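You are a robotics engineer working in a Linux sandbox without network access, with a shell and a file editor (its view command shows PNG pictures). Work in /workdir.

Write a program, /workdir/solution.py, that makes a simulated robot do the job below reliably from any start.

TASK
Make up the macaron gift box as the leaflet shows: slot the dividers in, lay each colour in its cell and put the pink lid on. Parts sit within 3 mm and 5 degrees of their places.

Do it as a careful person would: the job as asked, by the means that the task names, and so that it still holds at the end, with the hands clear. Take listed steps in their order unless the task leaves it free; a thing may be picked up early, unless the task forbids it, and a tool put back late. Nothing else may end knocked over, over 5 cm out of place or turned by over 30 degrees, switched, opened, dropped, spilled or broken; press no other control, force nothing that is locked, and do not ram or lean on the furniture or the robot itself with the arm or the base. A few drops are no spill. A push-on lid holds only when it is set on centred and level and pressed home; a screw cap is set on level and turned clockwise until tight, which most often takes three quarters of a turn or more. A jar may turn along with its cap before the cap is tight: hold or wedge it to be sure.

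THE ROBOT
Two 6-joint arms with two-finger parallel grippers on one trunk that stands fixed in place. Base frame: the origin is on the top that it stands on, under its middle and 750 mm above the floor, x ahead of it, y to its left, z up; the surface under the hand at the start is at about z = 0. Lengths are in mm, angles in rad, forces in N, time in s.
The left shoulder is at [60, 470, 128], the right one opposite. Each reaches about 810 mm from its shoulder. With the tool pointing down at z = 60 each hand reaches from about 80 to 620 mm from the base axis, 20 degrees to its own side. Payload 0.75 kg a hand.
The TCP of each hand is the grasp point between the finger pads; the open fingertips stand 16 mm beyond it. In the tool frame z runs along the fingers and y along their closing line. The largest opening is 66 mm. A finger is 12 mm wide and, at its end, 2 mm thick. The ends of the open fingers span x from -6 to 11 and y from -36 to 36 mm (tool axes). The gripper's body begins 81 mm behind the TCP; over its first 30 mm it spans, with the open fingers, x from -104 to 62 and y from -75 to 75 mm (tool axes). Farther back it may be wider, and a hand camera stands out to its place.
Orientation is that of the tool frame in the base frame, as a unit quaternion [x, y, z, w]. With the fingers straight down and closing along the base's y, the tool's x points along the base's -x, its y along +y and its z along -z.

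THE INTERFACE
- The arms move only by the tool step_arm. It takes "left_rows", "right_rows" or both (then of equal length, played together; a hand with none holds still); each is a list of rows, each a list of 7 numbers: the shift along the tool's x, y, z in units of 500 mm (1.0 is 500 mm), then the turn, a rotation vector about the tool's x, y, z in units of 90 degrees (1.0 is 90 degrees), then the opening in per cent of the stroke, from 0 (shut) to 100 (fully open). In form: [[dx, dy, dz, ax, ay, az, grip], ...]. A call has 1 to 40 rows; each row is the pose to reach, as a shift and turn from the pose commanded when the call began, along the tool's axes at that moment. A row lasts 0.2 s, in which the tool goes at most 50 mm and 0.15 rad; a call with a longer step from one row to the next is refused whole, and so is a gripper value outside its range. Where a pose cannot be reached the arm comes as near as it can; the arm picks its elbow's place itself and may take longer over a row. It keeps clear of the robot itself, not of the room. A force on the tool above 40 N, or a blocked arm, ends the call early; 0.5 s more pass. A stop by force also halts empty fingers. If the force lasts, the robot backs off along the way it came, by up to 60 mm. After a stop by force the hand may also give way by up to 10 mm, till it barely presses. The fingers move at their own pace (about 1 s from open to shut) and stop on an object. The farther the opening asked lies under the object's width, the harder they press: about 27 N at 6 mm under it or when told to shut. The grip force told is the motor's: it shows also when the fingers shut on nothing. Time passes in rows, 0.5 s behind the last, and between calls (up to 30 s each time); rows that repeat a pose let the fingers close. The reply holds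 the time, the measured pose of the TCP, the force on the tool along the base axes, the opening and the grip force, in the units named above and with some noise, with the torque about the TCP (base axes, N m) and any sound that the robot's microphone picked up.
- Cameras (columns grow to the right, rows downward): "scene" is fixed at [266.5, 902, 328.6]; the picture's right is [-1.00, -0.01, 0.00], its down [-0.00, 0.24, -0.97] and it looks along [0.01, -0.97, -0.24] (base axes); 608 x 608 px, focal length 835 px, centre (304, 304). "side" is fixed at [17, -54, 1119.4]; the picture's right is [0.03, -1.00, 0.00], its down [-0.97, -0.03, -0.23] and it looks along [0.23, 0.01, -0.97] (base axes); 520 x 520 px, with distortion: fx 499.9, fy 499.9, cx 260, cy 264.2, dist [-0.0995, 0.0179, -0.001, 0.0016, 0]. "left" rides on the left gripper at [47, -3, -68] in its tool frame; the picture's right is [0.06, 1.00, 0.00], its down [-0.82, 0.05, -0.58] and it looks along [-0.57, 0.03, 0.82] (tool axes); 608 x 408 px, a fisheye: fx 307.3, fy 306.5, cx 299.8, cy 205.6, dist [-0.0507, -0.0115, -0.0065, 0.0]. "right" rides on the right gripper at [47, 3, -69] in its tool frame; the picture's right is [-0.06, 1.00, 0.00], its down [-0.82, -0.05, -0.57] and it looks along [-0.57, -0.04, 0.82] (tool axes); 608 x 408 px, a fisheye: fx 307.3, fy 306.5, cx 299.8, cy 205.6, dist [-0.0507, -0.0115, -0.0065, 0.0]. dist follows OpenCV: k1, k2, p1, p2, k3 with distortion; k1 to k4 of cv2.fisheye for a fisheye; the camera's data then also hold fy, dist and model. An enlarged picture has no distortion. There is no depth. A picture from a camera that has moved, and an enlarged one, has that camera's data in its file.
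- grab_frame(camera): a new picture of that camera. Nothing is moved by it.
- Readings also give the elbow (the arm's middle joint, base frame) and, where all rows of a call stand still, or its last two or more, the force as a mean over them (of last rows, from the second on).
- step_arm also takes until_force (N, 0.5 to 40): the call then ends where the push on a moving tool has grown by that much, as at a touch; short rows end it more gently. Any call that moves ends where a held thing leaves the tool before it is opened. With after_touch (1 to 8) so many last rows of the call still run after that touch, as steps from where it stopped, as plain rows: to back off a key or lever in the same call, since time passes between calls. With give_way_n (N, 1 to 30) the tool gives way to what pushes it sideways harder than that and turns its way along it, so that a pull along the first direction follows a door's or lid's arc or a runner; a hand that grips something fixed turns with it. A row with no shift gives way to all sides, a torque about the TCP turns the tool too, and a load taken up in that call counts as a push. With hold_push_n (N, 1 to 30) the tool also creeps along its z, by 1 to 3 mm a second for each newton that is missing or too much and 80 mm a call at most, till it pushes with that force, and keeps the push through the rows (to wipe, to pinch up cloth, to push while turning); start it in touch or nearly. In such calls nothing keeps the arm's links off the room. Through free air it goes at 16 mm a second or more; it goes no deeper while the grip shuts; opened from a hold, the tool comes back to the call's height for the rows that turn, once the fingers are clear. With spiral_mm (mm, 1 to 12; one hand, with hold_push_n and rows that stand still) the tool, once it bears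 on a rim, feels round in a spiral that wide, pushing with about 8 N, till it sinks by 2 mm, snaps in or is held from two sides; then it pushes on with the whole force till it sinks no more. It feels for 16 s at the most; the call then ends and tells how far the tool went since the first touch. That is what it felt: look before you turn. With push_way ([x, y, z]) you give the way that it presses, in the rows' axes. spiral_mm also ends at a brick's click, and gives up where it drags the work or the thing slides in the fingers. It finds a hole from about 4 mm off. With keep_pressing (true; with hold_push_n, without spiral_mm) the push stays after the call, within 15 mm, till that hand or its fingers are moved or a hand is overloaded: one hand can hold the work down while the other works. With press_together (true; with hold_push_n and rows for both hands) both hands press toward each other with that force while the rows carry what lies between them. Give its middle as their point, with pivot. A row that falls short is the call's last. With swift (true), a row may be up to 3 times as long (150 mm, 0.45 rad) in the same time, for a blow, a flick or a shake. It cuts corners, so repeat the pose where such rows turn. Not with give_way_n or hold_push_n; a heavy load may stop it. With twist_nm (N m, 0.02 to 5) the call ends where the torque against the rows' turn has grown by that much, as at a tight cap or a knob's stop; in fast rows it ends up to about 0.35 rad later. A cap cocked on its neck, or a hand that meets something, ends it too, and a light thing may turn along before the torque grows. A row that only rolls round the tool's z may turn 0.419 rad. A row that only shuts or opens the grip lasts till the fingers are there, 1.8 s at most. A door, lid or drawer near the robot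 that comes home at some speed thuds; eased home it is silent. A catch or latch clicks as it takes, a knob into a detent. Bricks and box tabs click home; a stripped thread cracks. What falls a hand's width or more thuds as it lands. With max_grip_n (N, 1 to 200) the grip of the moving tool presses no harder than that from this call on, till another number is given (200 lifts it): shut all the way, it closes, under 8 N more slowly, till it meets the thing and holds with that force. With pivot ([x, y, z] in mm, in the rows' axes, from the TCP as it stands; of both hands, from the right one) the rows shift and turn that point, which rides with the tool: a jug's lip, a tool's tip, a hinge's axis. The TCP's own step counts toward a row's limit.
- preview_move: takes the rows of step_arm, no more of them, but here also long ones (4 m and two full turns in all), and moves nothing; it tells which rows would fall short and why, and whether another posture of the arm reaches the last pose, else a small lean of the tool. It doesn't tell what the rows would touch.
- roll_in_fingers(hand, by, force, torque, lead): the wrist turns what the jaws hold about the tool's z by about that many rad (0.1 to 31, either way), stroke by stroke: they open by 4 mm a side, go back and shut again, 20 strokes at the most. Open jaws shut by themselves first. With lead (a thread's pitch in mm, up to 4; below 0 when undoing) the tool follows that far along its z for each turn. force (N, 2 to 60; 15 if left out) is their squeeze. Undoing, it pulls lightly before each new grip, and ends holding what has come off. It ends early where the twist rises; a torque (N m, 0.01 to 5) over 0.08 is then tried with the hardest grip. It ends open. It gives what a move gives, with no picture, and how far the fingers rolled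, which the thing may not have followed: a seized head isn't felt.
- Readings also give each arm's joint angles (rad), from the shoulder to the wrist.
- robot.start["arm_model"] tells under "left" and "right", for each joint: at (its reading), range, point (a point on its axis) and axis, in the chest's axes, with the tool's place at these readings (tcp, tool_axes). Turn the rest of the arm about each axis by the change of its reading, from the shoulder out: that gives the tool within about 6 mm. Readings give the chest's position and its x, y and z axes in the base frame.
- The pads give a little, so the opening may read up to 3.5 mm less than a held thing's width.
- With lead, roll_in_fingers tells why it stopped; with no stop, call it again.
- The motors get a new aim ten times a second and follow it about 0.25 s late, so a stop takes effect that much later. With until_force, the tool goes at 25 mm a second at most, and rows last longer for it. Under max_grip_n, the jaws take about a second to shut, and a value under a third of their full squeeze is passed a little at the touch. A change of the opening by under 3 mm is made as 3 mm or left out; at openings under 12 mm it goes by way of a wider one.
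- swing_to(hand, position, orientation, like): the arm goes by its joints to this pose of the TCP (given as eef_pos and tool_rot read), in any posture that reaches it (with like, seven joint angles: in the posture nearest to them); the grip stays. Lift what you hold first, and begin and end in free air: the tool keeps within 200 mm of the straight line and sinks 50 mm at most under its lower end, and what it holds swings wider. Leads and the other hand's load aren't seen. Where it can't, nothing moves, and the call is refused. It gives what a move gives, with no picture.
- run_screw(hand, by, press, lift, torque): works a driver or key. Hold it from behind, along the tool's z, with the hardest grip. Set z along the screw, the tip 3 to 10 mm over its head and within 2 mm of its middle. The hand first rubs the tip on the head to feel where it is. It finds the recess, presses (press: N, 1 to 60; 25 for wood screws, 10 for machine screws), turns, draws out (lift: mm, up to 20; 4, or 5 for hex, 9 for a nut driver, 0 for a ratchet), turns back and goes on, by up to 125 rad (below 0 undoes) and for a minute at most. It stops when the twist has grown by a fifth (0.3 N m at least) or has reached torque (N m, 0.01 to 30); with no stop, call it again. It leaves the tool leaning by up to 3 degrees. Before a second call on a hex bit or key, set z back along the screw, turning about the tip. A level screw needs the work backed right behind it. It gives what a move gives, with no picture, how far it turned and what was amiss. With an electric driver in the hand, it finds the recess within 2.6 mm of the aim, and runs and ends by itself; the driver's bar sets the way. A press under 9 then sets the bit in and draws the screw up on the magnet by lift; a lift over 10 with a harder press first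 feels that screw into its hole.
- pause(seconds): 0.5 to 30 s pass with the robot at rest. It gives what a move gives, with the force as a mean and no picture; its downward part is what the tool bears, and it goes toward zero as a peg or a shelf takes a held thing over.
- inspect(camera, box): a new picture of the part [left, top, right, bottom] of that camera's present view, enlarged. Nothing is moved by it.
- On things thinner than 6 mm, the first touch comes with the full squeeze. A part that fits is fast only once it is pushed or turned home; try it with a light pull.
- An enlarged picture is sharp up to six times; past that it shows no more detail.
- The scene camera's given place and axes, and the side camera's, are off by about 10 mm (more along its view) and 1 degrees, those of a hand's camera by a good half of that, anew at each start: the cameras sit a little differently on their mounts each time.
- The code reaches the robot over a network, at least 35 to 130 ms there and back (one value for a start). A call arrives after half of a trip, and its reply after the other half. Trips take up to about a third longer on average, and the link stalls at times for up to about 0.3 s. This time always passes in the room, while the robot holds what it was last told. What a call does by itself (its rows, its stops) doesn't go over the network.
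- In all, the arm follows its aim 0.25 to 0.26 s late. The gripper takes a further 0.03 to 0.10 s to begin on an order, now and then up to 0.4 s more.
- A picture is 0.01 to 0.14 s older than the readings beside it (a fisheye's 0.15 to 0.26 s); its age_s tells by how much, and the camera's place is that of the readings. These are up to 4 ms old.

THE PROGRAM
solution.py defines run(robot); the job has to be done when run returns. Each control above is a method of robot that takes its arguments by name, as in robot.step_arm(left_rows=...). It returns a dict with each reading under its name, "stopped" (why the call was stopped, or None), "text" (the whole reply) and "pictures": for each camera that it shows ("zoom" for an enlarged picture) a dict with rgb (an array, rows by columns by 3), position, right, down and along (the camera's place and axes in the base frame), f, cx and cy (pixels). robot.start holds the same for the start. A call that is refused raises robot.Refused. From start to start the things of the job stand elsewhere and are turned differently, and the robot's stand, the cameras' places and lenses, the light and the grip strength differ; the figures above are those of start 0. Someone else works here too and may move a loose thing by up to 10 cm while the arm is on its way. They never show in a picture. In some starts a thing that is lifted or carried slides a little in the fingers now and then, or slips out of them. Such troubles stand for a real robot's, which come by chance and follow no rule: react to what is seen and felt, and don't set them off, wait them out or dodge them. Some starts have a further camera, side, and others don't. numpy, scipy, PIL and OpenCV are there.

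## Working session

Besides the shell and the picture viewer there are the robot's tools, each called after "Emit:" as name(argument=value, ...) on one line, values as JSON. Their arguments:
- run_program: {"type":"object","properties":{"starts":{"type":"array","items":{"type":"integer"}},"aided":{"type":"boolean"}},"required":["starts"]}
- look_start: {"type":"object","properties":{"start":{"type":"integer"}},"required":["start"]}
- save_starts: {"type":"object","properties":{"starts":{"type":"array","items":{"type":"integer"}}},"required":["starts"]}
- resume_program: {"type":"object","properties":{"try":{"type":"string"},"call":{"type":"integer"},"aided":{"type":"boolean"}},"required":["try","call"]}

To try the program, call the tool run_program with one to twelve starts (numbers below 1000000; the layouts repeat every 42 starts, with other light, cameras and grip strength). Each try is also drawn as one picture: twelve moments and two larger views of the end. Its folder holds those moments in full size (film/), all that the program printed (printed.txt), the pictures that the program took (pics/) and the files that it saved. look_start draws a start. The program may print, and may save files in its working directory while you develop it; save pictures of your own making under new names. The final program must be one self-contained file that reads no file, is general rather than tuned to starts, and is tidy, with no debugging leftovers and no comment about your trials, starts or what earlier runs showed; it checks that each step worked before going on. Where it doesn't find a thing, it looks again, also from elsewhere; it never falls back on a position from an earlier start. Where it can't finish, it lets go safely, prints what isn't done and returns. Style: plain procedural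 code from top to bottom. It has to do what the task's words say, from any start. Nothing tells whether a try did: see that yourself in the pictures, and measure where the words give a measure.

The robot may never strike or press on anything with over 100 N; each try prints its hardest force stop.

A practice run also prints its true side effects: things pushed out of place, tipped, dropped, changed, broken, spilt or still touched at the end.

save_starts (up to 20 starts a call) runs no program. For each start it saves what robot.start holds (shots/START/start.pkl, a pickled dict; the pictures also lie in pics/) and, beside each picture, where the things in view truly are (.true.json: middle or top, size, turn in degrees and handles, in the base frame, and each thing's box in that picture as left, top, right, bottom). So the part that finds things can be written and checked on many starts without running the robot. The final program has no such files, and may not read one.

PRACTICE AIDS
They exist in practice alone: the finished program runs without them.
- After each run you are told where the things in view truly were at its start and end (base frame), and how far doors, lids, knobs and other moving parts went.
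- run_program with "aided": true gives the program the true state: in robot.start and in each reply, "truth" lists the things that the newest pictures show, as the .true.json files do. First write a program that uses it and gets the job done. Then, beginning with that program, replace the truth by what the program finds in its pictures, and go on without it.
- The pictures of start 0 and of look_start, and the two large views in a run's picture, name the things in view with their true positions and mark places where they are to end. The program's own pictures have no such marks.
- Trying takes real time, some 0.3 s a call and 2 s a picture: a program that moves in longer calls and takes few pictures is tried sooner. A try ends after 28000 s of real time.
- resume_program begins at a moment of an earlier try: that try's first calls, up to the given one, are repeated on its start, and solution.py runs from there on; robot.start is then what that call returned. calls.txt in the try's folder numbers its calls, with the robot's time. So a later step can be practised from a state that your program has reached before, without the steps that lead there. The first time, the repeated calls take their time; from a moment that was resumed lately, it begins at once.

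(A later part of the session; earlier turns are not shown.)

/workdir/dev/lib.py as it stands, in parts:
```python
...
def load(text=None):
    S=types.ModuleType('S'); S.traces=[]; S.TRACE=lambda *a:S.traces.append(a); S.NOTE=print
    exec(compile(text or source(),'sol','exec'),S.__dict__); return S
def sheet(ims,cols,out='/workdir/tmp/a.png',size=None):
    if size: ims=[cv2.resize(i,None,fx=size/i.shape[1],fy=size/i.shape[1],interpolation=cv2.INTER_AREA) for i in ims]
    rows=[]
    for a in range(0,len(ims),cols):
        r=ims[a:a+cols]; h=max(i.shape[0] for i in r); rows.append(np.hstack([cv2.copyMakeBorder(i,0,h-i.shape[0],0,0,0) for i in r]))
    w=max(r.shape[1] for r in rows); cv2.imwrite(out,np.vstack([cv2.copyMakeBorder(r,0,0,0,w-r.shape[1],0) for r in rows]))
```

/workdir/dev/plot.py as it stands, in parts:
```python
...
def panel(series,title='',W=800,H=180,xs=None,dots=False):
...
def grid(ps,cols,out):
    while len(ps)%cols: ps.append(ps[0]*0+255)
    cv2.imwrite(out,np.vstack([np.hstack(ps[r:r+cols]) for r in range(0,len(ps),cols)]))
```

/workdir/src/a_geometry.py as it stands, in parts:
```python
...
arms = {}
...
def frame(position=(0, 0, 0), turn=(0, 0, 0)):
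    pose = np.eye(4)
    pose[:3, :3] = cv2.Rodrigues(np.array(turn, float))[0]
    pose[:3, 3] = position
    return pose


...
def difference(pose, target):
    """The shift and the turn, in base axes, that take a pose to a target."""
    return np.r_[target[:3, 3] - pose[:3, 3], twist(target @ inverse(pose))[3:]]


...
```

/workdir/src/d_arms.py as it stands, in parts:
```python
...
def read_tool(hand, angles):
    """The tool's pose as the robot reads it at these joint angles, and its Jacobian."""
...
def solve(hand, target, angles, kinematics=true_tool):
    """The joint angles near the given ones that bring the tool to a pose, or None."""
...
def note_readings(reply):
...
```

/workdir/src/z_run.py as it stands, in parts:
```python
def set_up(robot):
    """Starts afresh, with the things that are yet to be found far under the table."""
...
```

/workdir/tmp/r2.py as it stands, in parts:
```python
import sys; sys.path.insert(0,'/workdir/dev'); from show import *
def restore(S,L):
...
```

View /workdir/tmp/a.png

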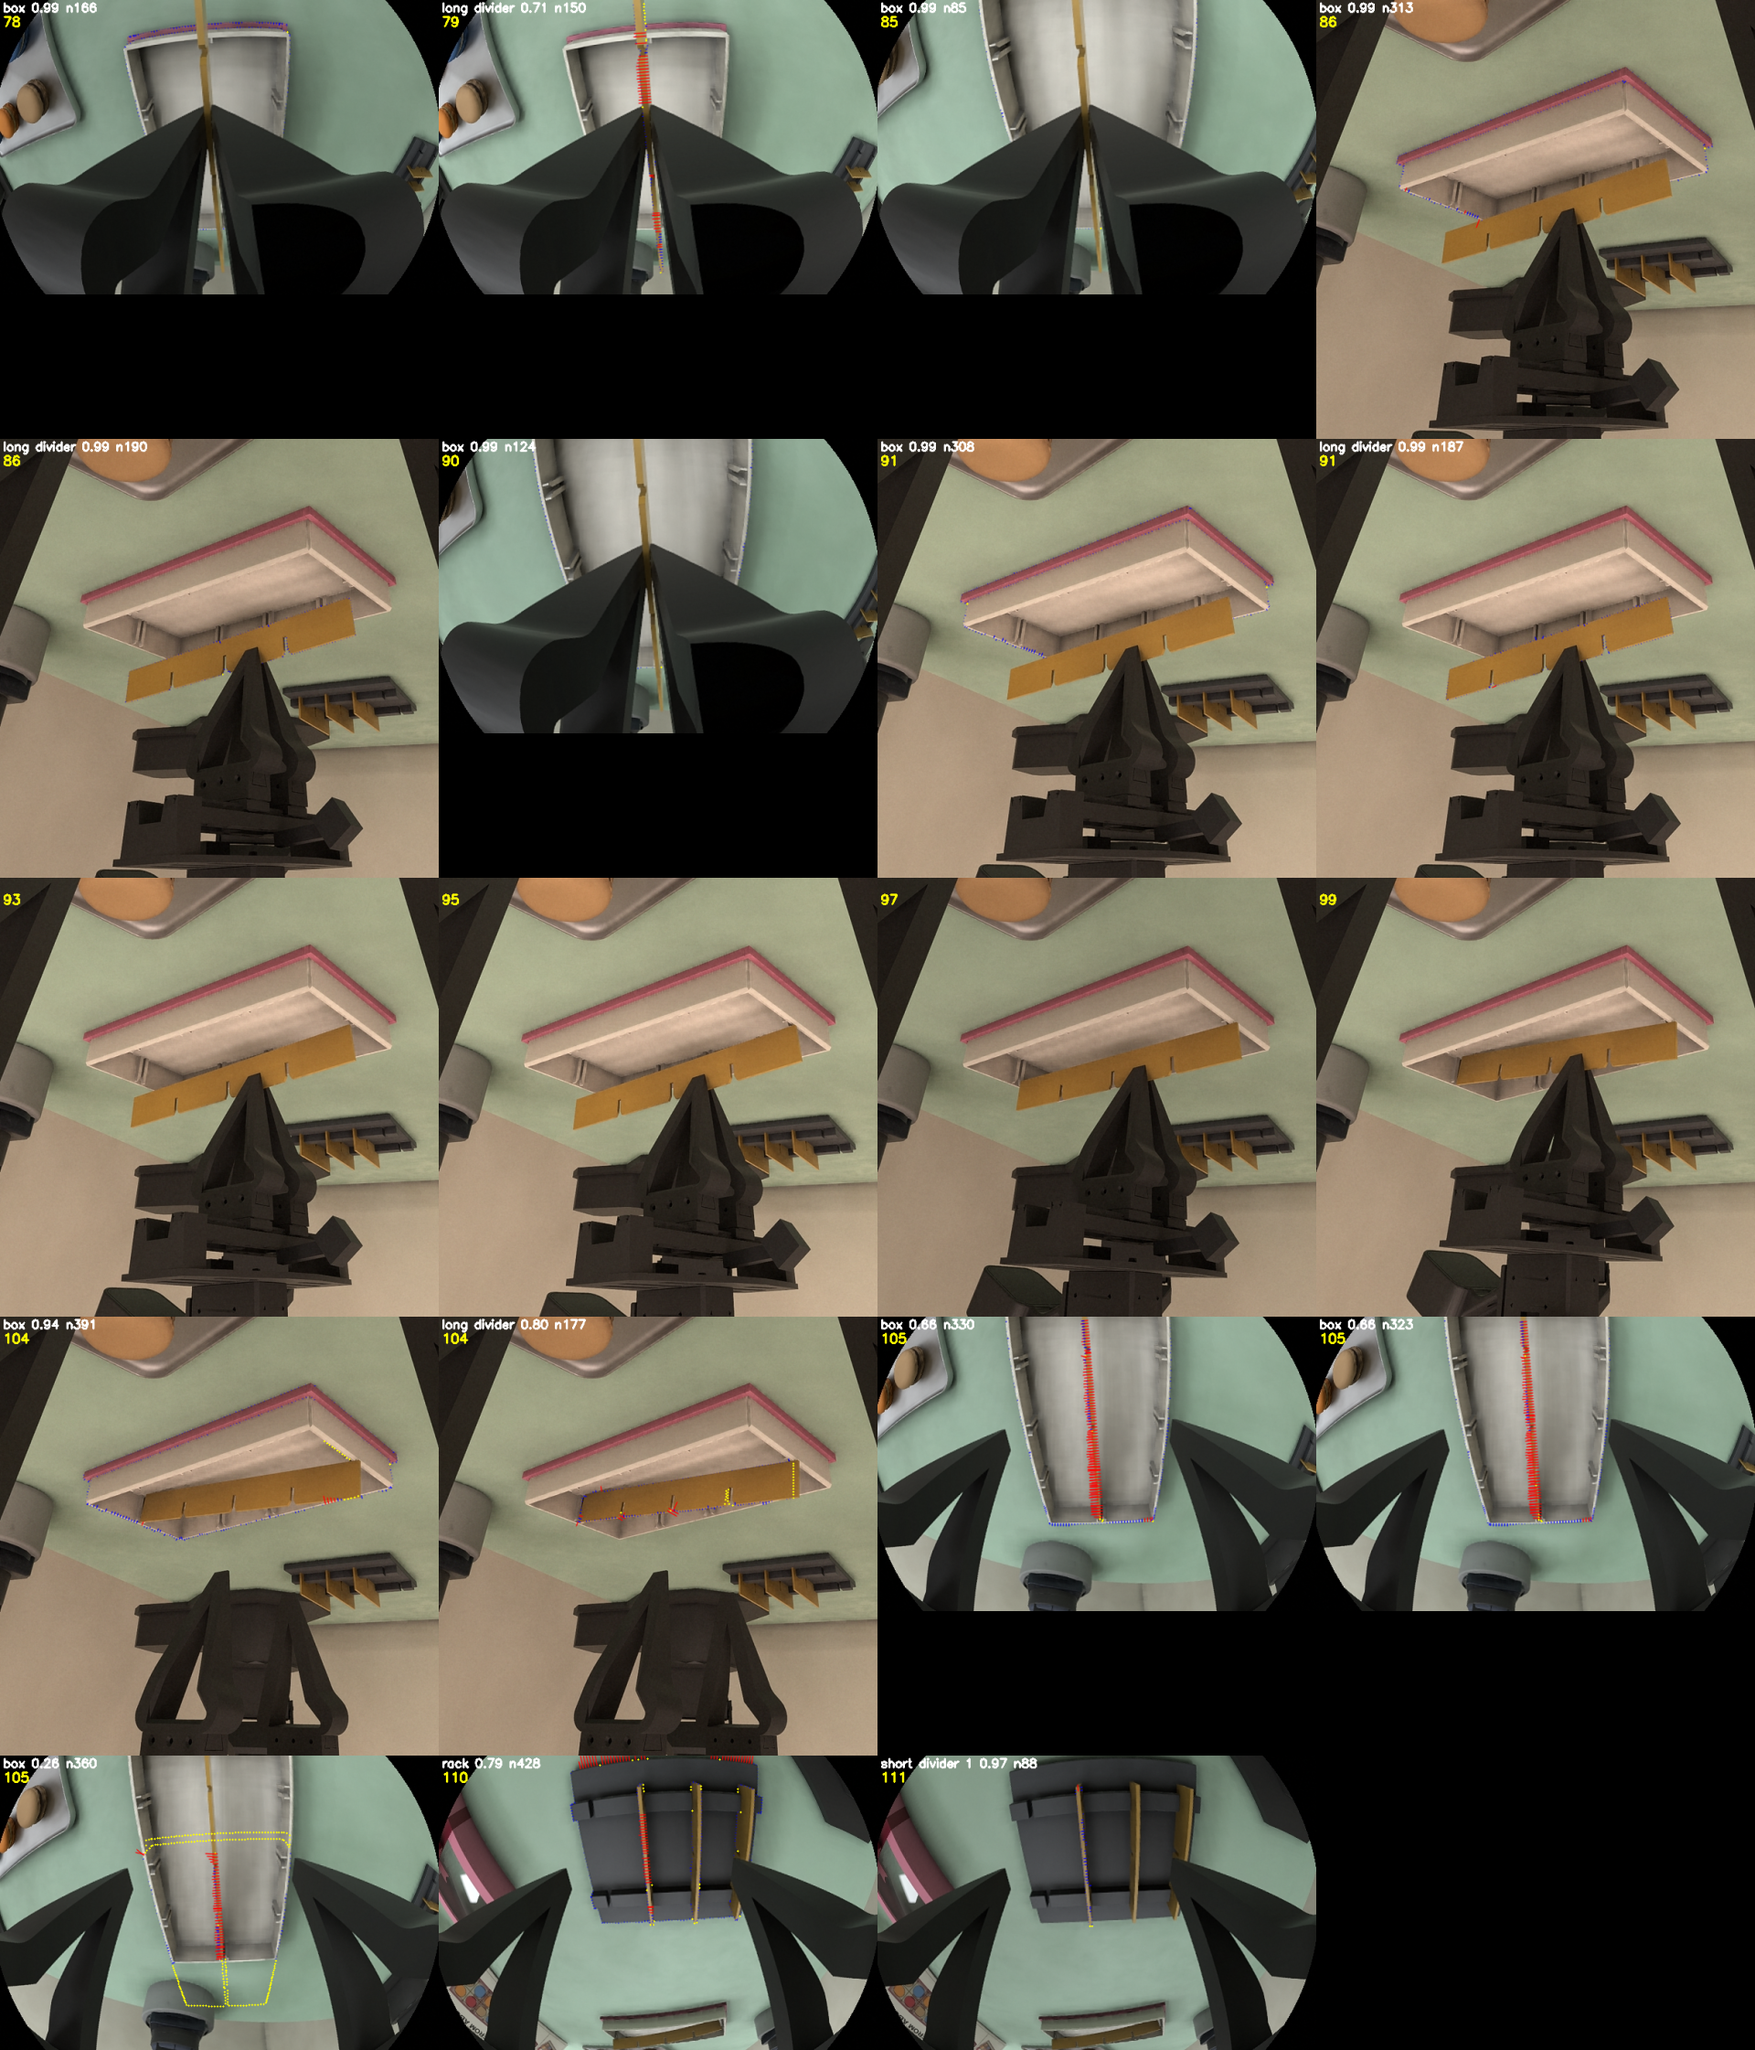

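```bash
cd /workdir && cat > tmp/z.py <<'E'
import sys; sys.path.insert(0,'/workdir/dev'); from show import *
# z.py run x0 y0 w h scale cols calls...   (crops, turned upright)
A=sys.argv; L=log(A[1]); x,y,w,h,k,cols=map(int,A[2:8]); ims=[]
for c in A[8:]:
    im=pic(L,int(c))['rgb'][y:y+h,x:x+w,::-1][::-1,::-1]; im=cv2.resize(im,None,fx=k,fy=k,interpolation=cv2.INTER_CUBIC); cv2.putText(im,c,(4,20),0,.7,(0,255,255),2); ims.append(im)
print(pic(L,int(c))['rgb'].shape); sheet(ims,cols)
E
python3 tmp/z.py 012_start0 0 0 1 1 1 1 91; python3 tmp/z.py 012_start0 500 200 220 190 4 2 91 93 95 97
```

```text
(608, 608, 3)
(608, 608, 3)
```

View /workdir/tmp/a.png

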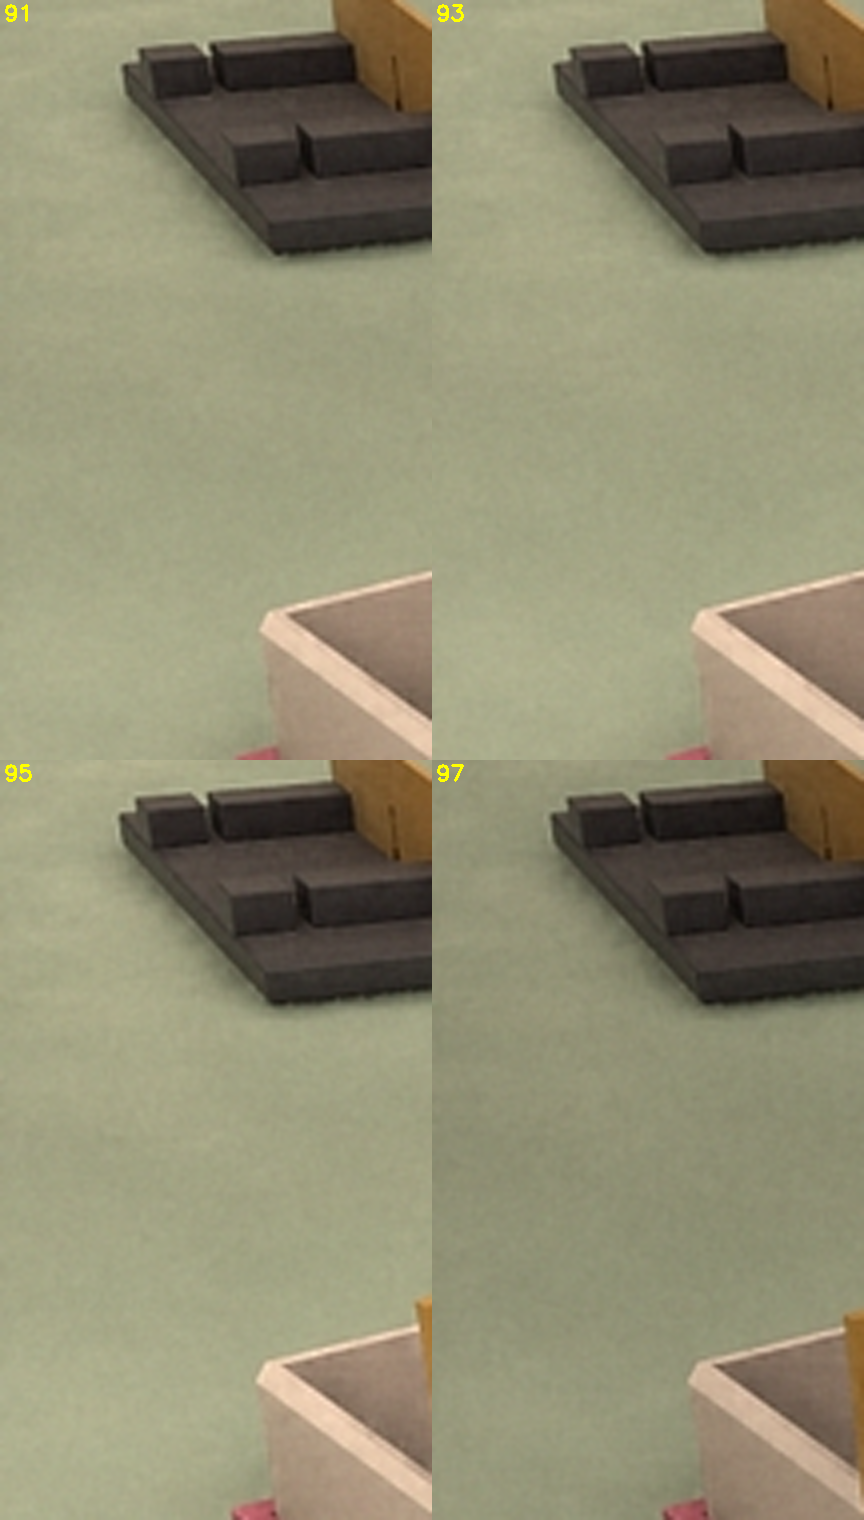

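```bash
cd /workdir && python3 tmp/z.py 012_start0 445 180 80 60 6 4 91 93 95 97; python3 - <<'E'
import sys; sys.path.insert(0,'/workdir/dev'); from show import *
L=log('012_start0')
for k in range(87,100):
    n,a,r,th=L['calls'][k-1]
    if n=='step_arm': print(k,len(a['right_rows']),np.array(a['right_rows'][-1][:3])*500,np.array(r['right_eef_pos']),np.array(r['right_force']),r['right_finger_gap'],r['text'][-200:] if k==98 else '')
for e in L['errs']:
    if 80<=e[0]<=100: print(e[0],round(e[2],1),e[3]*[1,1,1,1e3,1e3,1e3],e[4]*1e3,e[5],e[6]*1e3)
E
```

```text
(608, 608, 3)
87 2 [-1.95  6.87  7.62] [239.2  -1.5  64. ] [ 1.9  5.5 -0.6] 0.8 
88 2 [ 1.52 -4.88 -7.42] [241.3  -1.3  65.5] [ 0.9  0.5 -2.6] 0.8 
89 2 [-1.35 -1.63 -0.39] [240.9   0.2  67.1] [ 1.2  2.4 -1.2] 0.8 
92 5 [-2.61  3.06 24.95] [241.1   1.2  59.5] [0.2 0.  1. ] 0.8 
94 3 [10.04 -0.4  -6.36] [246.    2.7  60.5] [-2.  -4.  -0.7] 0.8 
96 5 [-6.32 -0.12  3.23] [245.6   1.1  53.4] [2.7 3.5 1.3] 0.8 
98 7 [-2.18  1.93 26.65] [244.8   2.1  45.5] [-1.2 -3.6 11.6] 0.8 elbow: [140.8, -272.0, 346.1]
right joints allow a turn about the tool's z of: [5.236, -0.698]
chest position: [-0.0, 0.0, 128.0]
chest axes: [[1.0, 0.0, 0.0001], [0.0, 1.0, 0.0], [-0.0001, 0.0, 1.0]]
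80 64.7 [-1.32  0.73  8.01 21.91  2.67  7.59] [ -1.07 -21.4    9.61  10.53  -7.1  -11.76] [ 1. -1.  1.  1. -1.  1.] [5.44 9.73 9.65 4.19 3.71 3.95]
81 8.1 [ 0.12  0.56  4.73 10.36 -1.26  5.79] [-0.76 -9.88  0.78  2.48 -0.67 -7.24] [-1. -1.  1.  1. -1. -1.] [5.44 9.73 9.65 4.19 3.71 4.81]
82 4.8 [ 0.48  1.77  4.2  14.54 -2.84 -0.4 ] [-0.67 -8.25 -0.42  2.89 -5.84 -1.3 ] [ 0. -1.  0.  1.  0. -1.] [5.44 9.73 9.65 4.19 3.71 4.81]
83 4.6 [ 0.7   0.88  3.06  8.55 -3.9  -6.21] [-0.58 -6.22  0.06 -0.17 -3.49  5.52] [ 0. -1.  0.  1. -1. -1.] [5.44 9.73 9.65 4.19 3.71 4.81]
84 3.3 [-0.05 -1.05 -1.28 -4.5   2.3  -3.79] [-0.91  1.2   2.44  0.56  1.27  2.79] [ 0. -1.  0.  0. -1.  1.] [5.44 9.73 9.65 4.19 3.71 5.15]
87 2.8 [ 0.9   1.66  2.53 11.68 -6.66  1.64] [ 0.33 -5.44  0.3  -1.82 -8.14 -1.22] [-1.  0.  1.  1.  1.  1.] [5.4  9.73 9.65 4.19 2.73 5.15]
88 3.2 [-1.21  1.4   0.98  7.81  4.87 -2.23] [ 0.29 -1.89 -0.03  7.77 -3.53  0.31] [ 0. -1.  0. -1. -1. -1.] [5.4  9.73 9.65 3.26 3.15 5.11]
89 2.1 [-0.76 -0.1  -0.54 -2.37  5.35 -0.1 ] [-0.28  2.28 -1.89  4.14  3.87 -1.1 ] [ 0. -1.  0.  1. -1.  0.] [5.4  9.73 9.65 3.75 3.15 5.11]
92 12.5 [ -0.79  -0.41  -4.66 -14.66   5.62   3.22] [ 1.3  13.96 -7.99 -0.45  9.82 -1.34] [ 1.  1.  1.  0. -1.  0.] [5.4  9.73 9.65 3.75 3.15 5.11]
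94 5.3 [ -2.27  -1.05  -5.67 -12.12   3.79   1.81] [ 3.8   8.62  4.72 -1.04 -0.79  2.24] [-1.  1. -1.  0.  1. -1.] [5.4  9.73 9.65 3.75 3.15 5.11]
96 12.9 [ -2.76   0.07  -5.55 -14.99   7.45   1.59] [ 4.58 14.69 -6.34  1.63  8.34  2.45] [ 1. -1.  1. -1. -1.  1.] [5.4  9.73 9.65 3.75 3.15 5.11]
98 22.8 [ -2.26  -1.08 -14.57 -25.68   9.5    2.26] [ 3.59 30.68 -2.8  -0.4  -0.49  1.48] [ 1.  1.  1.  1. -1.  1.] [5.4  9.73 9.65 3.75 3.15 5.11]
```

View /workdir/tmp/a.png

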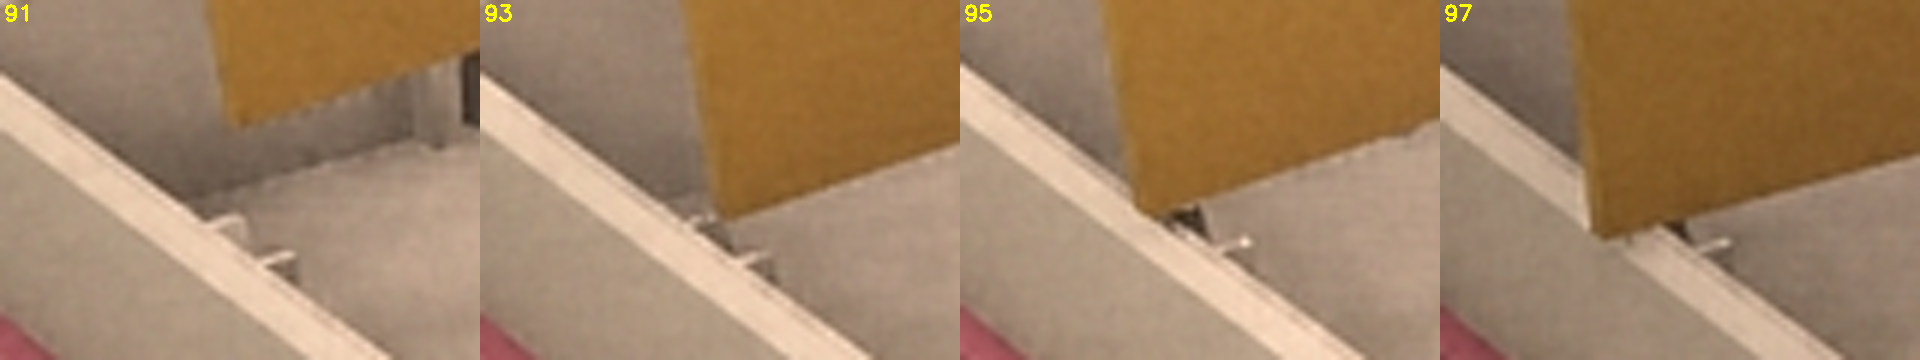

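```bash
cd /workdir && cat dev/plot.py; cat > tmp/j1.py <<'E'
import sys; sys.path.insert(0,'/workdir/dev'); from show import *
from scipy.spatial.transform import Rotation as Rot
def series(run,hand):
    L=log(run); S=load()
    class R: start=L['start']
    S.set_up(R); a=S.arms[hand]; q=a['angles'].copy(); c=q.copy(); cmd=S.read_tool(hand,c)[0]; out=[]
    for k,(n,arg,r,th) in enumerate(L['calls'],1):
        if 'left_eef_pos' not in r: continue
        S.note_readings(r); q=a['angles'].copy(); path=[]
        rows=arg.get(hand+'_rows')
        if rows:
            for row in rows:
                p=cmd@S.frame(np.array(row[:3])*500,np.array(row[3:6])*np.pi/2); c2=S.solve(hand,p,c,S.read_tool); c=c if c2 is None else c2; path.append(c)
            cmd=p
        if r['stopped'] or f'{hand} hand out of reach' in r['text']: print('reset',k); c=q.copy(); cmd=S.read_tool(hand,c)[0]
        J=S.read_tool(hand,q)[1]; W=np.r_[np.array(r[hand+'_force'])/1000,r[hand+'_ft_torque']]
        out.append(dict(k=k,t=r['clock'],q=q,c=c.copy(),path=np.array(path),tau=J.T@W,J=J,W=W,free=True))
    return out
if __name__=='__main__':
    D={(run,h):series(run,h) for run in ('011*0','011*1','011*5','011*7','012*0','012*1') for h in ('right','left')}
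    pickle.dump(D,open('/workdir/tmp/series.pkl','wb'))
    for o in D[('012*0','right')][:62]: print(o['k'],len(o['path']),round(o['t'],1),(o['c']-o['q'])*1e3,o['tau'])
E
python3 tmp/j1.py
```

```text
import numpy as np, cv2
COL=[(200,60,0),(0,100,255),(0,160,0),(0,0,200),(160,0,160),(0,160,160)]
def panel(series,title='',W=800,H=180,xs=None,dots=False):
    im=np.full((H,W,3),255,np.uint8)
    allv=np.concatenate([np.asarray(s,float) for s in series]); allv=allv[np.isfinite(allv)]; lo,hi=allv.min(),allv.max(); hi+=1e-9
    pad=(hi-lo)*.06; lo-=pad; hi+=pad
    st=10**np.floor(np.log10((hi-lo)/3)); st*= 5 if (hi-lo)/st>20 else 2 if (hi-lo)/st>8 else 1
    for v in np.arange(np.ceil(lo/st)*st,hi,st):
        y=int(H-(v-lo)/(hi-lo)*H); cv2.line(im,(45,y),(W,y),(220,220,220)); cv2.putText(im,'%.4g'%v,(0,y+4),0,.38,(0,0,0))
    if xs is None: xs=[np.arange(len(s)) for s in series]
    x0=min(np.min(x) for x in xs); x1=max(np.max(x) for x in xs)+1e-9
    for k,(s,x) in enumerate(zip(series,xs)):
        P=np.c_[50+(np.asarray(x)-x0)/(x1-x0)*(W-55),H-(np.asarray(s,float)-lo)/(hi-lo)*H]; P=P[np.isfinite(P).all(1)].round().astype(np.int32)
        if not dots: cv2.polylines(im,[P],False,COL[k%6],1,cv2.LINE_AA)
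        for p in P: cv2.circle(im,tuple(int(v) for v in p),1 if not dots else 2,COL[k%6],-1)
    cv2.putText(im,title+' x:%.4g..%.4g'%(x0,x1),(55,12),0,.45,(0,0,0)); cv2.rectangle(im,(0,0),(W-1,H-1),(0,0,0))
    return im
def grid(ps,cols,out):
    while len(ps)%cols: ps.append(ps[0]*0+255)
    cv2.imwrite(out,np.vstack([np.hstack(ps[r:r+cols]) for r in range(0,len(ps),cols)]))
1 0 3.0 [-0.03 -0.28  0.13  1.38 -1.15  0.31] [-0.64 -0.2  -0.37 -0.27 -0.27  0.01]
2 13 6.3 [-9.65  5.34 -4.79  8.96 10.58 -3.64] [ 0.18  0.22 -0.46  0.1  -0.43 -0.06]
4 8 8.6 [-10.83  15.44 -16.36   2.49   6.4   -8.75] [0.04 0.36 1.34 0.02 0.63 0.04]
6 8 11.0 [ 0.66  9.69 -9.54 -8.1   3.29 -1.64] [-0.06  0.27  1.29 -0.07  1.    0.06]
8 5 12.8 [-0.19  6.23  8.23 -8.68 -3.35 -4.32] [-0.12 -0.76 -0.78 -0.02 -0.29  0.04]
11 14 18.6 [  7.26  14.02 -16.5    5.23   1.66   5.  ] [-0.24  0.28  1.17 -0.14  0.83 -0.04]
13 29 26.1 [-6.73 10.65 -0.05  4.01 -0.81 -5.06] [ 0.22 -0.17  0.3   0.05  0.29  0.01]
15 40 35.3 [ 4.91 -7.64 -6.02  6.82  7.8   5.07] [-0.37  0.47 -0.9  -0.19 -0.87 -0.03]
17 21 40.6 [-7.65 -4.19  0.35 10.86  1.43 -9.59] [ 0.5  -0.16 -1.09  0.17 -0.54  0.  ]
19 16 47.5 [-8.25 14.35 -9.75 -4.1  15.25  7.31] [ 0.03 -0.06 -0.69  0.03 -0.44 -0.05]
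21 31 58.7 [  0.33  16.39 -16.77 -11.2    7.17   5.25] [0.16 0.3  1.35 0.15 0.67 0.07]
23 23 70.5 [  3.1   11.26 -21.19 -18.45   9.26  17.39] [ 0.44  0.37  1.17  0.15  0.58 -0.03]
25 18 76.5 [ -2.2    7.03 -20.17 -15.46   9.42  -1.65] [0.48 0.36 1.26 0.26 0.78 0.04]
27 23 83.5 [ 16.11  -1.12   0.77 -16.17   0.4   14.56] [-0.08 -0.14 -0.73 -0.09 -0.37 -0.04]
28 0 87.8 [ 15.78   0.16  -0.91 -16.16   0.81  14.24] [ 0.18 -0.08 -0.76  0.14 -0.42 -0.05]
30 0 90.3 [ 16.11   0.56  -1.23 -16.17   0.71  14.57] [-0.02  0.24 -0.29 -0.06 -0.43 -0.06]
32 0 92.7 [ 13.54   2.2   -2.81 -13.74   2.35  11.84] [-0.04  0.12 -0.28 -0.06 -0.28 -0.04]
34 0 94.5 [ 15.47   1.42  -2.57 -16.18   1.18  15.95] [-0.02  0.01 -0.56 -0.03 -0.37 -0.06]
37 0 102.5 [ 13.93   3.99  -4.32 -18.08   0.87  12.54] [-0.07 -0.06 -0.43 -0.04 -0.2   0.01]
39 0 114.9 [ 15.43   4.94  -4.8  -20.09   0.71  14.18] [ 0.23  0.18  0.16  0.14 -0.02 -0.  ]
41 0 124.2 [ 15.35   5.29  -4.74 -20.08   0.3   14.08] [0.08 0.24 0.31 0.05 0.01 0.02]
43 0 129.4 [ 15.37   5.28  -4.4  -20.11  -0.08  16.09] [ 0.03  0.01  0.16 -0.01  0.09  0.02]
45 0 138.5 [ 15.37   5.3   -4.08 -20.11  -0.42  16.07] [ 0.11  0.04  0.15  0.07  0.06 -0.02]
46 31 145.7 [  6.53  11.27 -12.74   3.49   6.    -4.76] [-0.13  0.12  0.89 -0.09  0.59  0.  ]
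48 4 147.5 [ 7.84 12.25  6.27  3.56 -4.64  8.83] [-0.25 -0.63 -0.4  -0.08  0.03 -0.01]
49 2 148.6 [ 4.54 -4.3  -4.07  8.09  3.69  0.17] [-0.05  0.36 -1.03 -0.07 -0.82 -0.05]
50 5 150.2 [-4.12 17.05 -2.1   8.2   8.66 -7.31] [ 0.27 -1.02 -0.79  0.13 -0.09  0.02]
51 2 151.2 [  5.17  11.01 -12.32   9.1    3.29  -4.88] [-0.2   0.08  0.94 -0.1   0.62  0.  ]
52 3 152.7 [  5.51  10.6  -11.74   6.73   5.14  -3.23] [-0.44  0.33  0.47 -0.21  0.2   0.01]
53 1 153.5 [  5.51  10.6  -11.74   6.73   5.14  -3.23] [0.26 0.24 0.4  0.09 0.23 0.02]
54 7 155.6 [ -0.99 -10.57 -12.37   5.87   3.35  -3.4 ] [-0.1   1.12  0.43 -0.05 -0.19  0.01]
55 17 159.8 [ -2.82  11.9  -13.37   7.07   3.19  -7.27] [-0.27  0.41  1.11 -0.19  0.7   0.01]
56 9 162.3 [ 7.39 10.41  8.26  1.86 -2.75  1.17] [-0.5  -1.97 -1.08 -0.06  0.11  0.07]
57 3 163.7 [ 3.76 11.1   5.31  6.84  0.13  1.51] [-0.28 -0.68 -0.73 -0.07 -0.21 -0.01]
58 1 164.5 [ 3.19 10.22  6.14  8.13 -1.45  0.31] [-0.2  -0.75 -0.42 -0.05  0.04 -0.01]
59 5 166.1 [  0.49 -14.91  -2.43   7.99  -3.81  -4.59] [ 0.17  0.67  0.1   0.05 -0.21 -0.04]
60 5 167.8 [  0.05 -18.16  -5.1    5.36  -0.3   -6.32] [ 0.04  0.76  0.28  0.   -0.16  0.01]
61 22 173.1 [  7.03 -11.09  -7.81   3.64   2.66   5.45] [-0.03  0.29 -0.45 -0.03 -0.5  -0.05]
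63 0 180.0 [ 5.4  -6.73 -9.42  5.11  5.88  2.56] [-0.19 -0.29 -0.57 -0.08 -0.3  -0.06]
64 0 181.0 [ 5.2  -6.57 -8.99  5.12  5.3   2.33] [-0.29  0.4  -0.46 -0.12 -0.57 -0.03]
65 15 184.8 [ -4.7    2.25   2.77 -14.43   0.39   0.41] [ 0.24 -0.04 -0.97  0.28 -0.62  0.07]
68 4 187.1 [  5.5    8.51   9.64 -19.79  -4.28  15.06] [ 0.08 -0.4  -0.46  0.06 -0.03 -0.03]
69 5 188.7 [  1.48  12.95   6.17 -21.88  -4.65  21.64] [ 0.03 -0.32 -0.45  0.03 -0.06 -0.01]
70 2 189.7 [  4.74  12.46  -9.99 -14.22   5.58  19.74] [-0.19  0.24  0.95 -0.14  0.49 -0.04]
71 2 190.8 [  1.15   2.99  -2.29 -17.54  11.35  20.22] [ 0.22 -0.06 -0.36  0.06 -0.26 -0.04]
72 2 191.8 [  7.18   3.3  -10.51 -22.38   6.71  17.96] [0.08 0.46 0.75 0.15 0.16 0.07]
73 3 193.4 [  6.96   2.28  -8.95 -17.15   7.4   17.04] [-0.08  0.14  0.27 -0.11  0.14 -0.07]
74 1 194.2 [  7.16   2.28  -8.5  -17.16   6.96  17.23] [-0.17  0.12  0.32 -0.15  0.14 -0.03]
75 5 195.9 [  6.49   0.18 -12.98 -13.52   3.73  10.98] [ 0.03  0.43  0.19 -0.02 -0.17 -0.03]
76 4 197.4 [  5.92   1.47 -17.41 -10.4    8.14   8.91] [ 0.4   0.5   0.34  0.27 -0.12  0.03]
77 25 203.3 [  5.95   9.57 -14.59   5.49   9.59  -3.41] [-0.    0.42  1.45 -0.04  1.2   0.06]
80 6 205.8 [  2.4  -20.84  13.4   11.67  -4.96  -4.81] [-0.23 -0.38 -1.58 -0.06 -1.12 -0.07]
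81 2 206.8 [ -8.61 -20.36   9.43   7.85  -2.15 -14.29] [ 0.26  0.03 -1.12  0.18 -0.92  0.02]
82 2 207.9 [ -3.41 -22.71  -1.06   9.29  -3.89 -12.11] [ 0.02  0.72  0.42 -0.05 -0.03  0.01]
83 2 208.9 [ -3.33 -23.99  -0.58   7.42  -5.23  -5.82] [-0.    1.29  0.7  -0.05 -0.05  0.02]
84 2 209.9 [ -3.68 -19.07   1.82   3.94  -1.92   3.26] [-0.32  0.07 -0.93 -0.11 -0.79 -0.04]
87 2 211.6 [ -7.84 -15.45   9.3    5.71  -3.35   0.67] [ 0.16 -0.02 -1.4   0.04 -1.11 -0.05]
88 2 212.6 [ -2.34 -21.74  -0.39   6.21  -8.54  -8.55] [-0.4   1.33  0.59 -0.1  -0.11  0.08]
89 2 213.6 [ -2.91 -18.34  -2.23  13.15  -2.95  -4.74] [-0.1   0.5  -0.34 -0.04 -0.48 -0.02]
92 5 216.1 [ 4.44 13.87  0.93  6.87  4.71 -4.97] [-0.14 -0.46 -0.26  0.03  0.03  0.05]
94 3 217.4 [-3.96  8.6  -5.61  6.49  0.41 -6.49] [ 0.15  0.67  1.47 -0.02  0.9   0.05]
96 5 219.2 [ 7.69 -4.95  2.63  5.21  2.98  3.91] [-0.57 -1.07 -1.72 -0.32 -0.95 -0.06]
```

```bash
cd /workdir && cat > tmp/j2.py <<'E'
import sys; sys.path.insert(0,'/workdir/dev'); from show import *
import plot
from scipy.optimize import least_squares
def series(run,hand,mode,last=10**9):
    L=log(run); S=load()
    class R: start=L['start']
    S.set_up(R); a=S.arms[hand]; q=a['angles'].copy(); c=q.copy(); cmd=S.read_tool(hand,c)[0]; out=[]; meas=cmd.copy(); t=0
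    for k,(n,arg,r,th) in enumerate(L['calls'][:last],1):
        if 'left_eef_pos' not in r: continue
        q0=a['angles'].copy(); meas=S.read_tool(hand,q0)[0]; S.note_readings(r); q=a['angles'].copy(); path=[]
        rows=arg.get(hand+'_rows')
        if not rows: continue
        A=cmd[:3,:3] if mode==0 else meas[:3,:3]
        for row in rows:
            p=S.frame(turn=A@np.array(row[3:6])*np.pi/2)@cmd; p[:3,3]=cmd[:3,3]+A@np.array(row[:3])*500
            c2=S.solve(hand,p,c,S.read_tool); c=c if c2 is None else c2; path.append(c)
        cmd=p
        J=S.read_tool(hand,q)[1]; W=np.r_[np.array(r[hand+'_force'])/1000,r[hand+'_ft_torque']]
        out.append(dict(k=k,t=r['clock'],q=q,q0=q0,c=c.copy(),path=np.array(path),J=J,W=W,cmd=cmd,meas=S.read_tool(hand,q)[0],d=S.difference(S.read_tool(hand,q)[0],cmd)))
    return out
if __name__=='__main__':
    ps=[]
    for run,hand in (('011*0','right'),('011*5','right'),('012*1','right')):
        for mode in (0,1):
            o=series(run,hand,mode); d=np.array([x['d'] for x in o])
            ps.append(plot.panel(list(d[:,3:].T*1e3)+[[np.arctan2(-x['cmd'][1,0],-x['cmd'][0,0])*10 for x in o]],f'{run} mode{mode} rot',W=950,H=200))
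        for mode in (0,1):
            o=series(run,hand,mode); d=np.array([x['d'] for x in o])
            ps.append(plot.panel(list(d[:,:3].T),f'{run} mode{mode} pos',W=950,H=200))
    plot.grid(ps,2,'/workdir/tmp/a.png')
E
python3 tmp/j2.py
```

```text
(no output)
```

View /workdir/tmp/a.png

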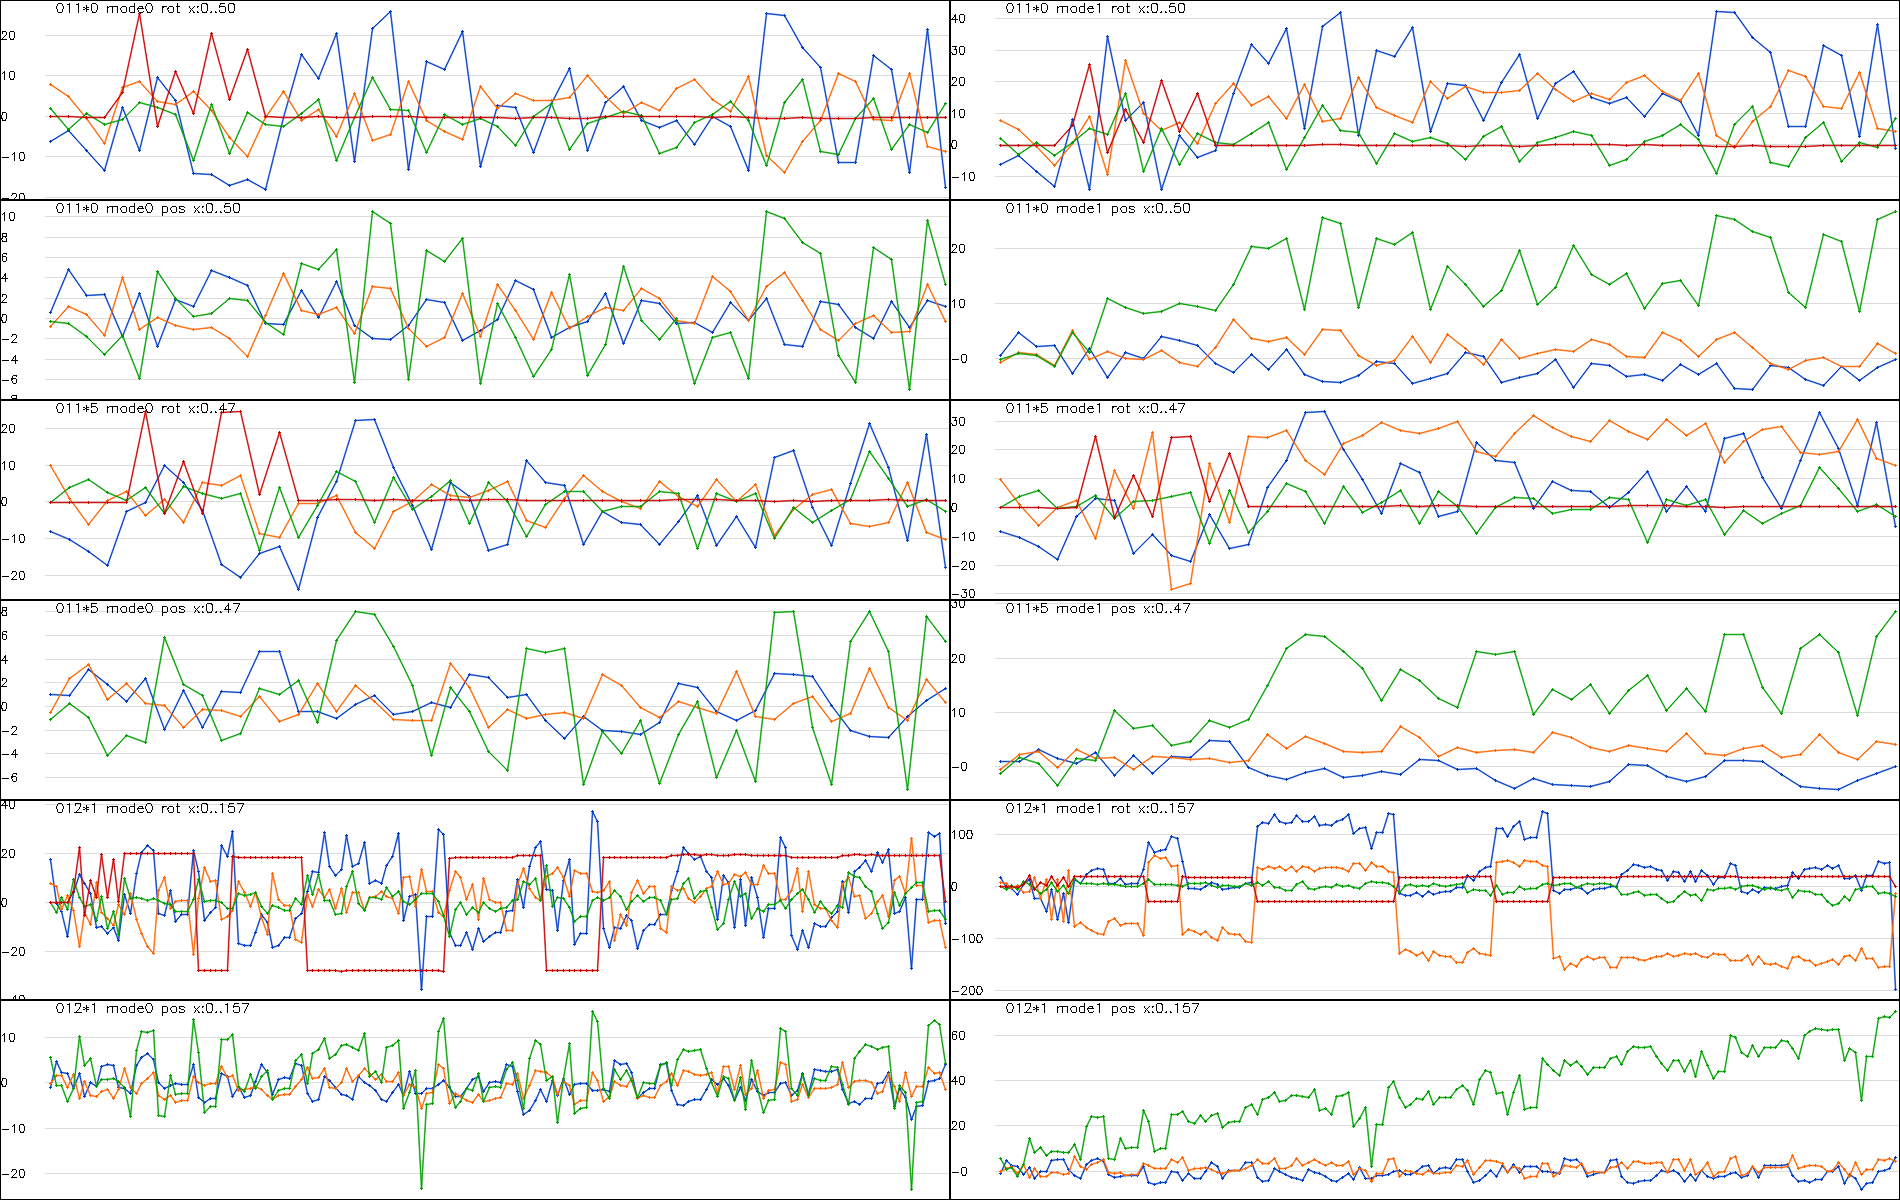

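```bash
cd /workdir && cat > tmp/j3.py <<'E'
import sys; sys.path.insert(0,'/workdir/tmp'); from j2 import *
import os,re
def data():
    if os.path.exists('/workdir/tmp/series.pkl') and len(sys.argv)>1: return pickle.load(open('/workdir/tmp/series.pkl','rb'))
    D={}
    for run in ('011*0','011*1','011*5','011*7','012*0','012*1'):
        L=log(run); bad={int(re.match(r'\[(\d+)',n).group(1)) for n in L['notes'] if ' step ' in n}
        for h in ('right','left'):
            o=series(run,h,0); D[run,h]=[x for x in o if x['k'] not in bad and np.abs(x['W'][:3]).max()<.009]
    pickle.dump(D,open('/workdir/tmp/series.pkl','wb')); return D
D=data()
def feats(x):
    J=x['J']; Ji=np.linalg.inv(J); R=x['meas'][:3,:3]; F=[]
    for j in range(1,5): e=np.zeros(6); e[j]=J[2,j]/500; F.append(e)          # sag
    for j in range(1,3): e=np.zeros(6); e[j]=1; F.append(e)
    for i in range(3): F.append(Ji@np.r_[0,0,0,R[:,i]])       # tool rot
    for i in range(3): F.append(Ji@np.r_[R[:,i]*200,0,0,0])       # tool shift
    for i in range(3): F.append(Ji@np.r_[np.cross(np.eye(3)[i],x['meas'][:3,3]-[300,0,200]),np.eye(3)[i]])
    for i in range(3): F.append(Ji@np.r_[np.eye(3)[i]*200,0,0,0])
    return np.array(F).T
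def predict(x,p,off):
    q=x['q0'].copy()
    for c in x['path']: q=np.clip(q,c-off-p,c-off+p)
    return q
if __name__=='__main__':
  ps=[]
  for key,o in D.items():
    if len(o)<35: continue
    Fs=[feats(x) for x in o]
    def res(z,reg=True):
        r=np.array([x['q']-predict(x,z[:6]/1e3,F@z[6:]/1e3) for x,F in zip(o,Fs)])*1e3
        return np.r_[(r/[1,1,1.5,2,2,2]).ravel(),z[6:]/10] if reg else r
    z=least_squares(res,np.r_[4,11,8,4,3,4,np.zeros(18)],loss='soft_l1',f_scale=2).x; r=res(z,False)
    cart=np.array([x['J']@v for x,v in zip(o,r)])/[1e3,1e3,1e3,1,1,1]
    print(key,len(o),'play',z[:6].round(1),'sag',z[6:12].round(1),'trot',z[12:15].round(1),'tsh',(z[15:18]*.2).round(1),'E',z[18:21].round(1),(z[21:]*.2).round(1)); print('     rms',r.std(0),'cart',cart.std(0))
    if key in (('012*1','right'),('011*5','right')):
        for j in range(6):
            u=np.array([(x['c']-F@z[6:]/1e3-x['q0'])[j] for x,F in zip(o,Fs)])*1e3; v=np.array([(x['c']-F@z[6:]/1e3-x['q'])[j] for x,F in zip(o,Fs)])*1e3
            ps.append(plot.panel([v],f'{key} j{j}: c-q vs c-q0',W=630,H=260,xs=[np.clip(u,-60,60)],dots=True))
  plot.grid(ps,3,'/workdir/tmp/a.png')
E
python3 tmp/j3.py
```

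```text
('011*0', 'right') 51 play [ 5.5 12.4  8.5  1.6  1.8  5.5] sag [38.   5.1 -5.  -8.  16.7 -6.7] trot [ 0.5 -0.8 -2. ] tsh [0.4 0.1 3. ] E [-18.7  14.5  -2. ] [ 0.9 -0.1 -8.3]
     rms [1.81 3.11 4.68 1.79 3.96 2.25] cart [0.7  0.72 1.14 2.37 2.82 2.  ]
('011*0', 'left') 50 play [ 5.4 10.9  8.8  1.8  1.8  5.6] sag [29.2 -8.4  0.3  6.5  4.3 -9. ] trot [ 0.6 -0.2 -1.3] tsh [0.4 0.1 0.1] E [14.9 12.7 -2.2] [ 0.5 -0.9 -9.6]
     rms [2.07 3.11 4.71 1.9  4.1  3.37] cart [0.69 0.67 1.33 2.62 3.11 2.67]
('011*1', 'right') 49 play [ 5.8 11.4  8.3  1.5  1.7  5.6] sag [ 26.1  -5.4  -0.9  12.2   6.1 -11. ] trot [-2.6 -0.2  0.9] tsh [-0.5  0.3  0.4] E [-17.5  12.1   0.9] [-0.6 -0.9 -9.3]
     rms [1.97 3.18 4.44 2.09 3.68 3.3 ] cart [0.83 0.71 0.91 2.94 3.36 2.58]
('011*1', 'left') 51 play [ 4.5 11.4  9.7  2.   2.2  4.9] sag [ 19.8 -15.1   0.8   6.5  -2.  -19.3] trot [-1.8  2.8 -2.5] tsh [ 0.7 -0.   1.3] E [13.8 10.8 -1.8] [ 0.1  0.6 -9.2]
     rms [2.05 3.62 4.35 2.43 4.12 2.05] cart [0.95 0.79 1.21 3.42 3.43 1.7 ]
('011*5', 'right') 48 play [ 4.5 11.1  6.9  1.8  2.9  6.1] sag [ 29.6 -16.3  -2.    8.1   5.2 -17.2] trot [-1.3 -0.7  2.4] tsh [-0.5  0.9  1.3] E [-25.3  11.9   3.2] [ -0.5  -0.  -11.6]
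     rms [1.84 2.55 3.48 1.52 3.98 2.74] cart [0.75 0.65 1.05 3.19 3.01 2.28]
('011*5', 'left') 47 play [ 4.6 11.6  8.3  2.5  1.8  5.9] sag [ 27.5  -7.8   6.6   7.9   6.2 -10.1] trot [ 0.7 -3.7 -0.4] tsh [-1.7 -0.1 -0.2] E [ 8.5 15.2  0.9] [-1.3  0.7 -7.1]
     rms [1.44 3.07 4.87 2.48 4.07 2.99] cart [0.78 0.61 0.9  2.64 3.06 2.35]
('011*7', 'right') 59 play [ 4.9 10.7  7.9  1.3  0.4  6.2] sag [ 30.7  -3.9   5.5  11.1  10.5 -12.9] trot [ 0.4 -0.9  0.5] tsh [-0.2 -0.2  1.7] E [-12.4  18.1  -0.2] [-0.9 -0.8 -7.3]
     rms [1.46 2.47 3.75 2.07 3.94 3.38] cart [0.49 0.6  0.95 2.99 2.12 2.6 ]
('011*7', 'left') 49 play [ 5.2 11.9  8.7  1.8  1.6  4.5] sag [ 20.4  -4.8  -2.1 -10.6   1.2 -13. ] trot [-2.5 -0.2 -1.3] tsh [0.5 0.5 2. ] E [17.8 14.4  0. ] [ 0.6 -0.  -8.8]
     rms [1.82 2.48 3.63 2.28 3.35 2.21] cart [0.74 0.88 1.06 3.36 2.72 1.98]
('012*0', 'right') 130 play [ 6.1 11.   7.8  1.3  2.1  5.3] sag [32.8  4.4 30.2  6.3 12.4 -8.6] trot [-0.2 -0.1 -1.2] tsh [-0.  -0.1  1.7] E [-20.9  15.7  -1.5] [  0.1  -0.6 -10.5]
     rms [2.41 3.99 3.72 2.42 4.02 3.58] cart [0.72 0.73 1.29 3.42 3.6  2.41]
('012*1', 'right') 142 play [ 5.5 10.7  9.5  2.4  2.2  4.7] sag [26.3 20.   9.9  6.4  5.1  2.5] trot [0.1 0.4 1.3] tsh [ 0.5  0.1 -0.8] E [-17.3  14.7   1.7] [ -0.5  -0.3 -11.3]
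     rms [2.1  3.86 4.92 2.5  4.17 3.48] cart [0.77 0.75 1.36 2.98 3.29 2.32]
```

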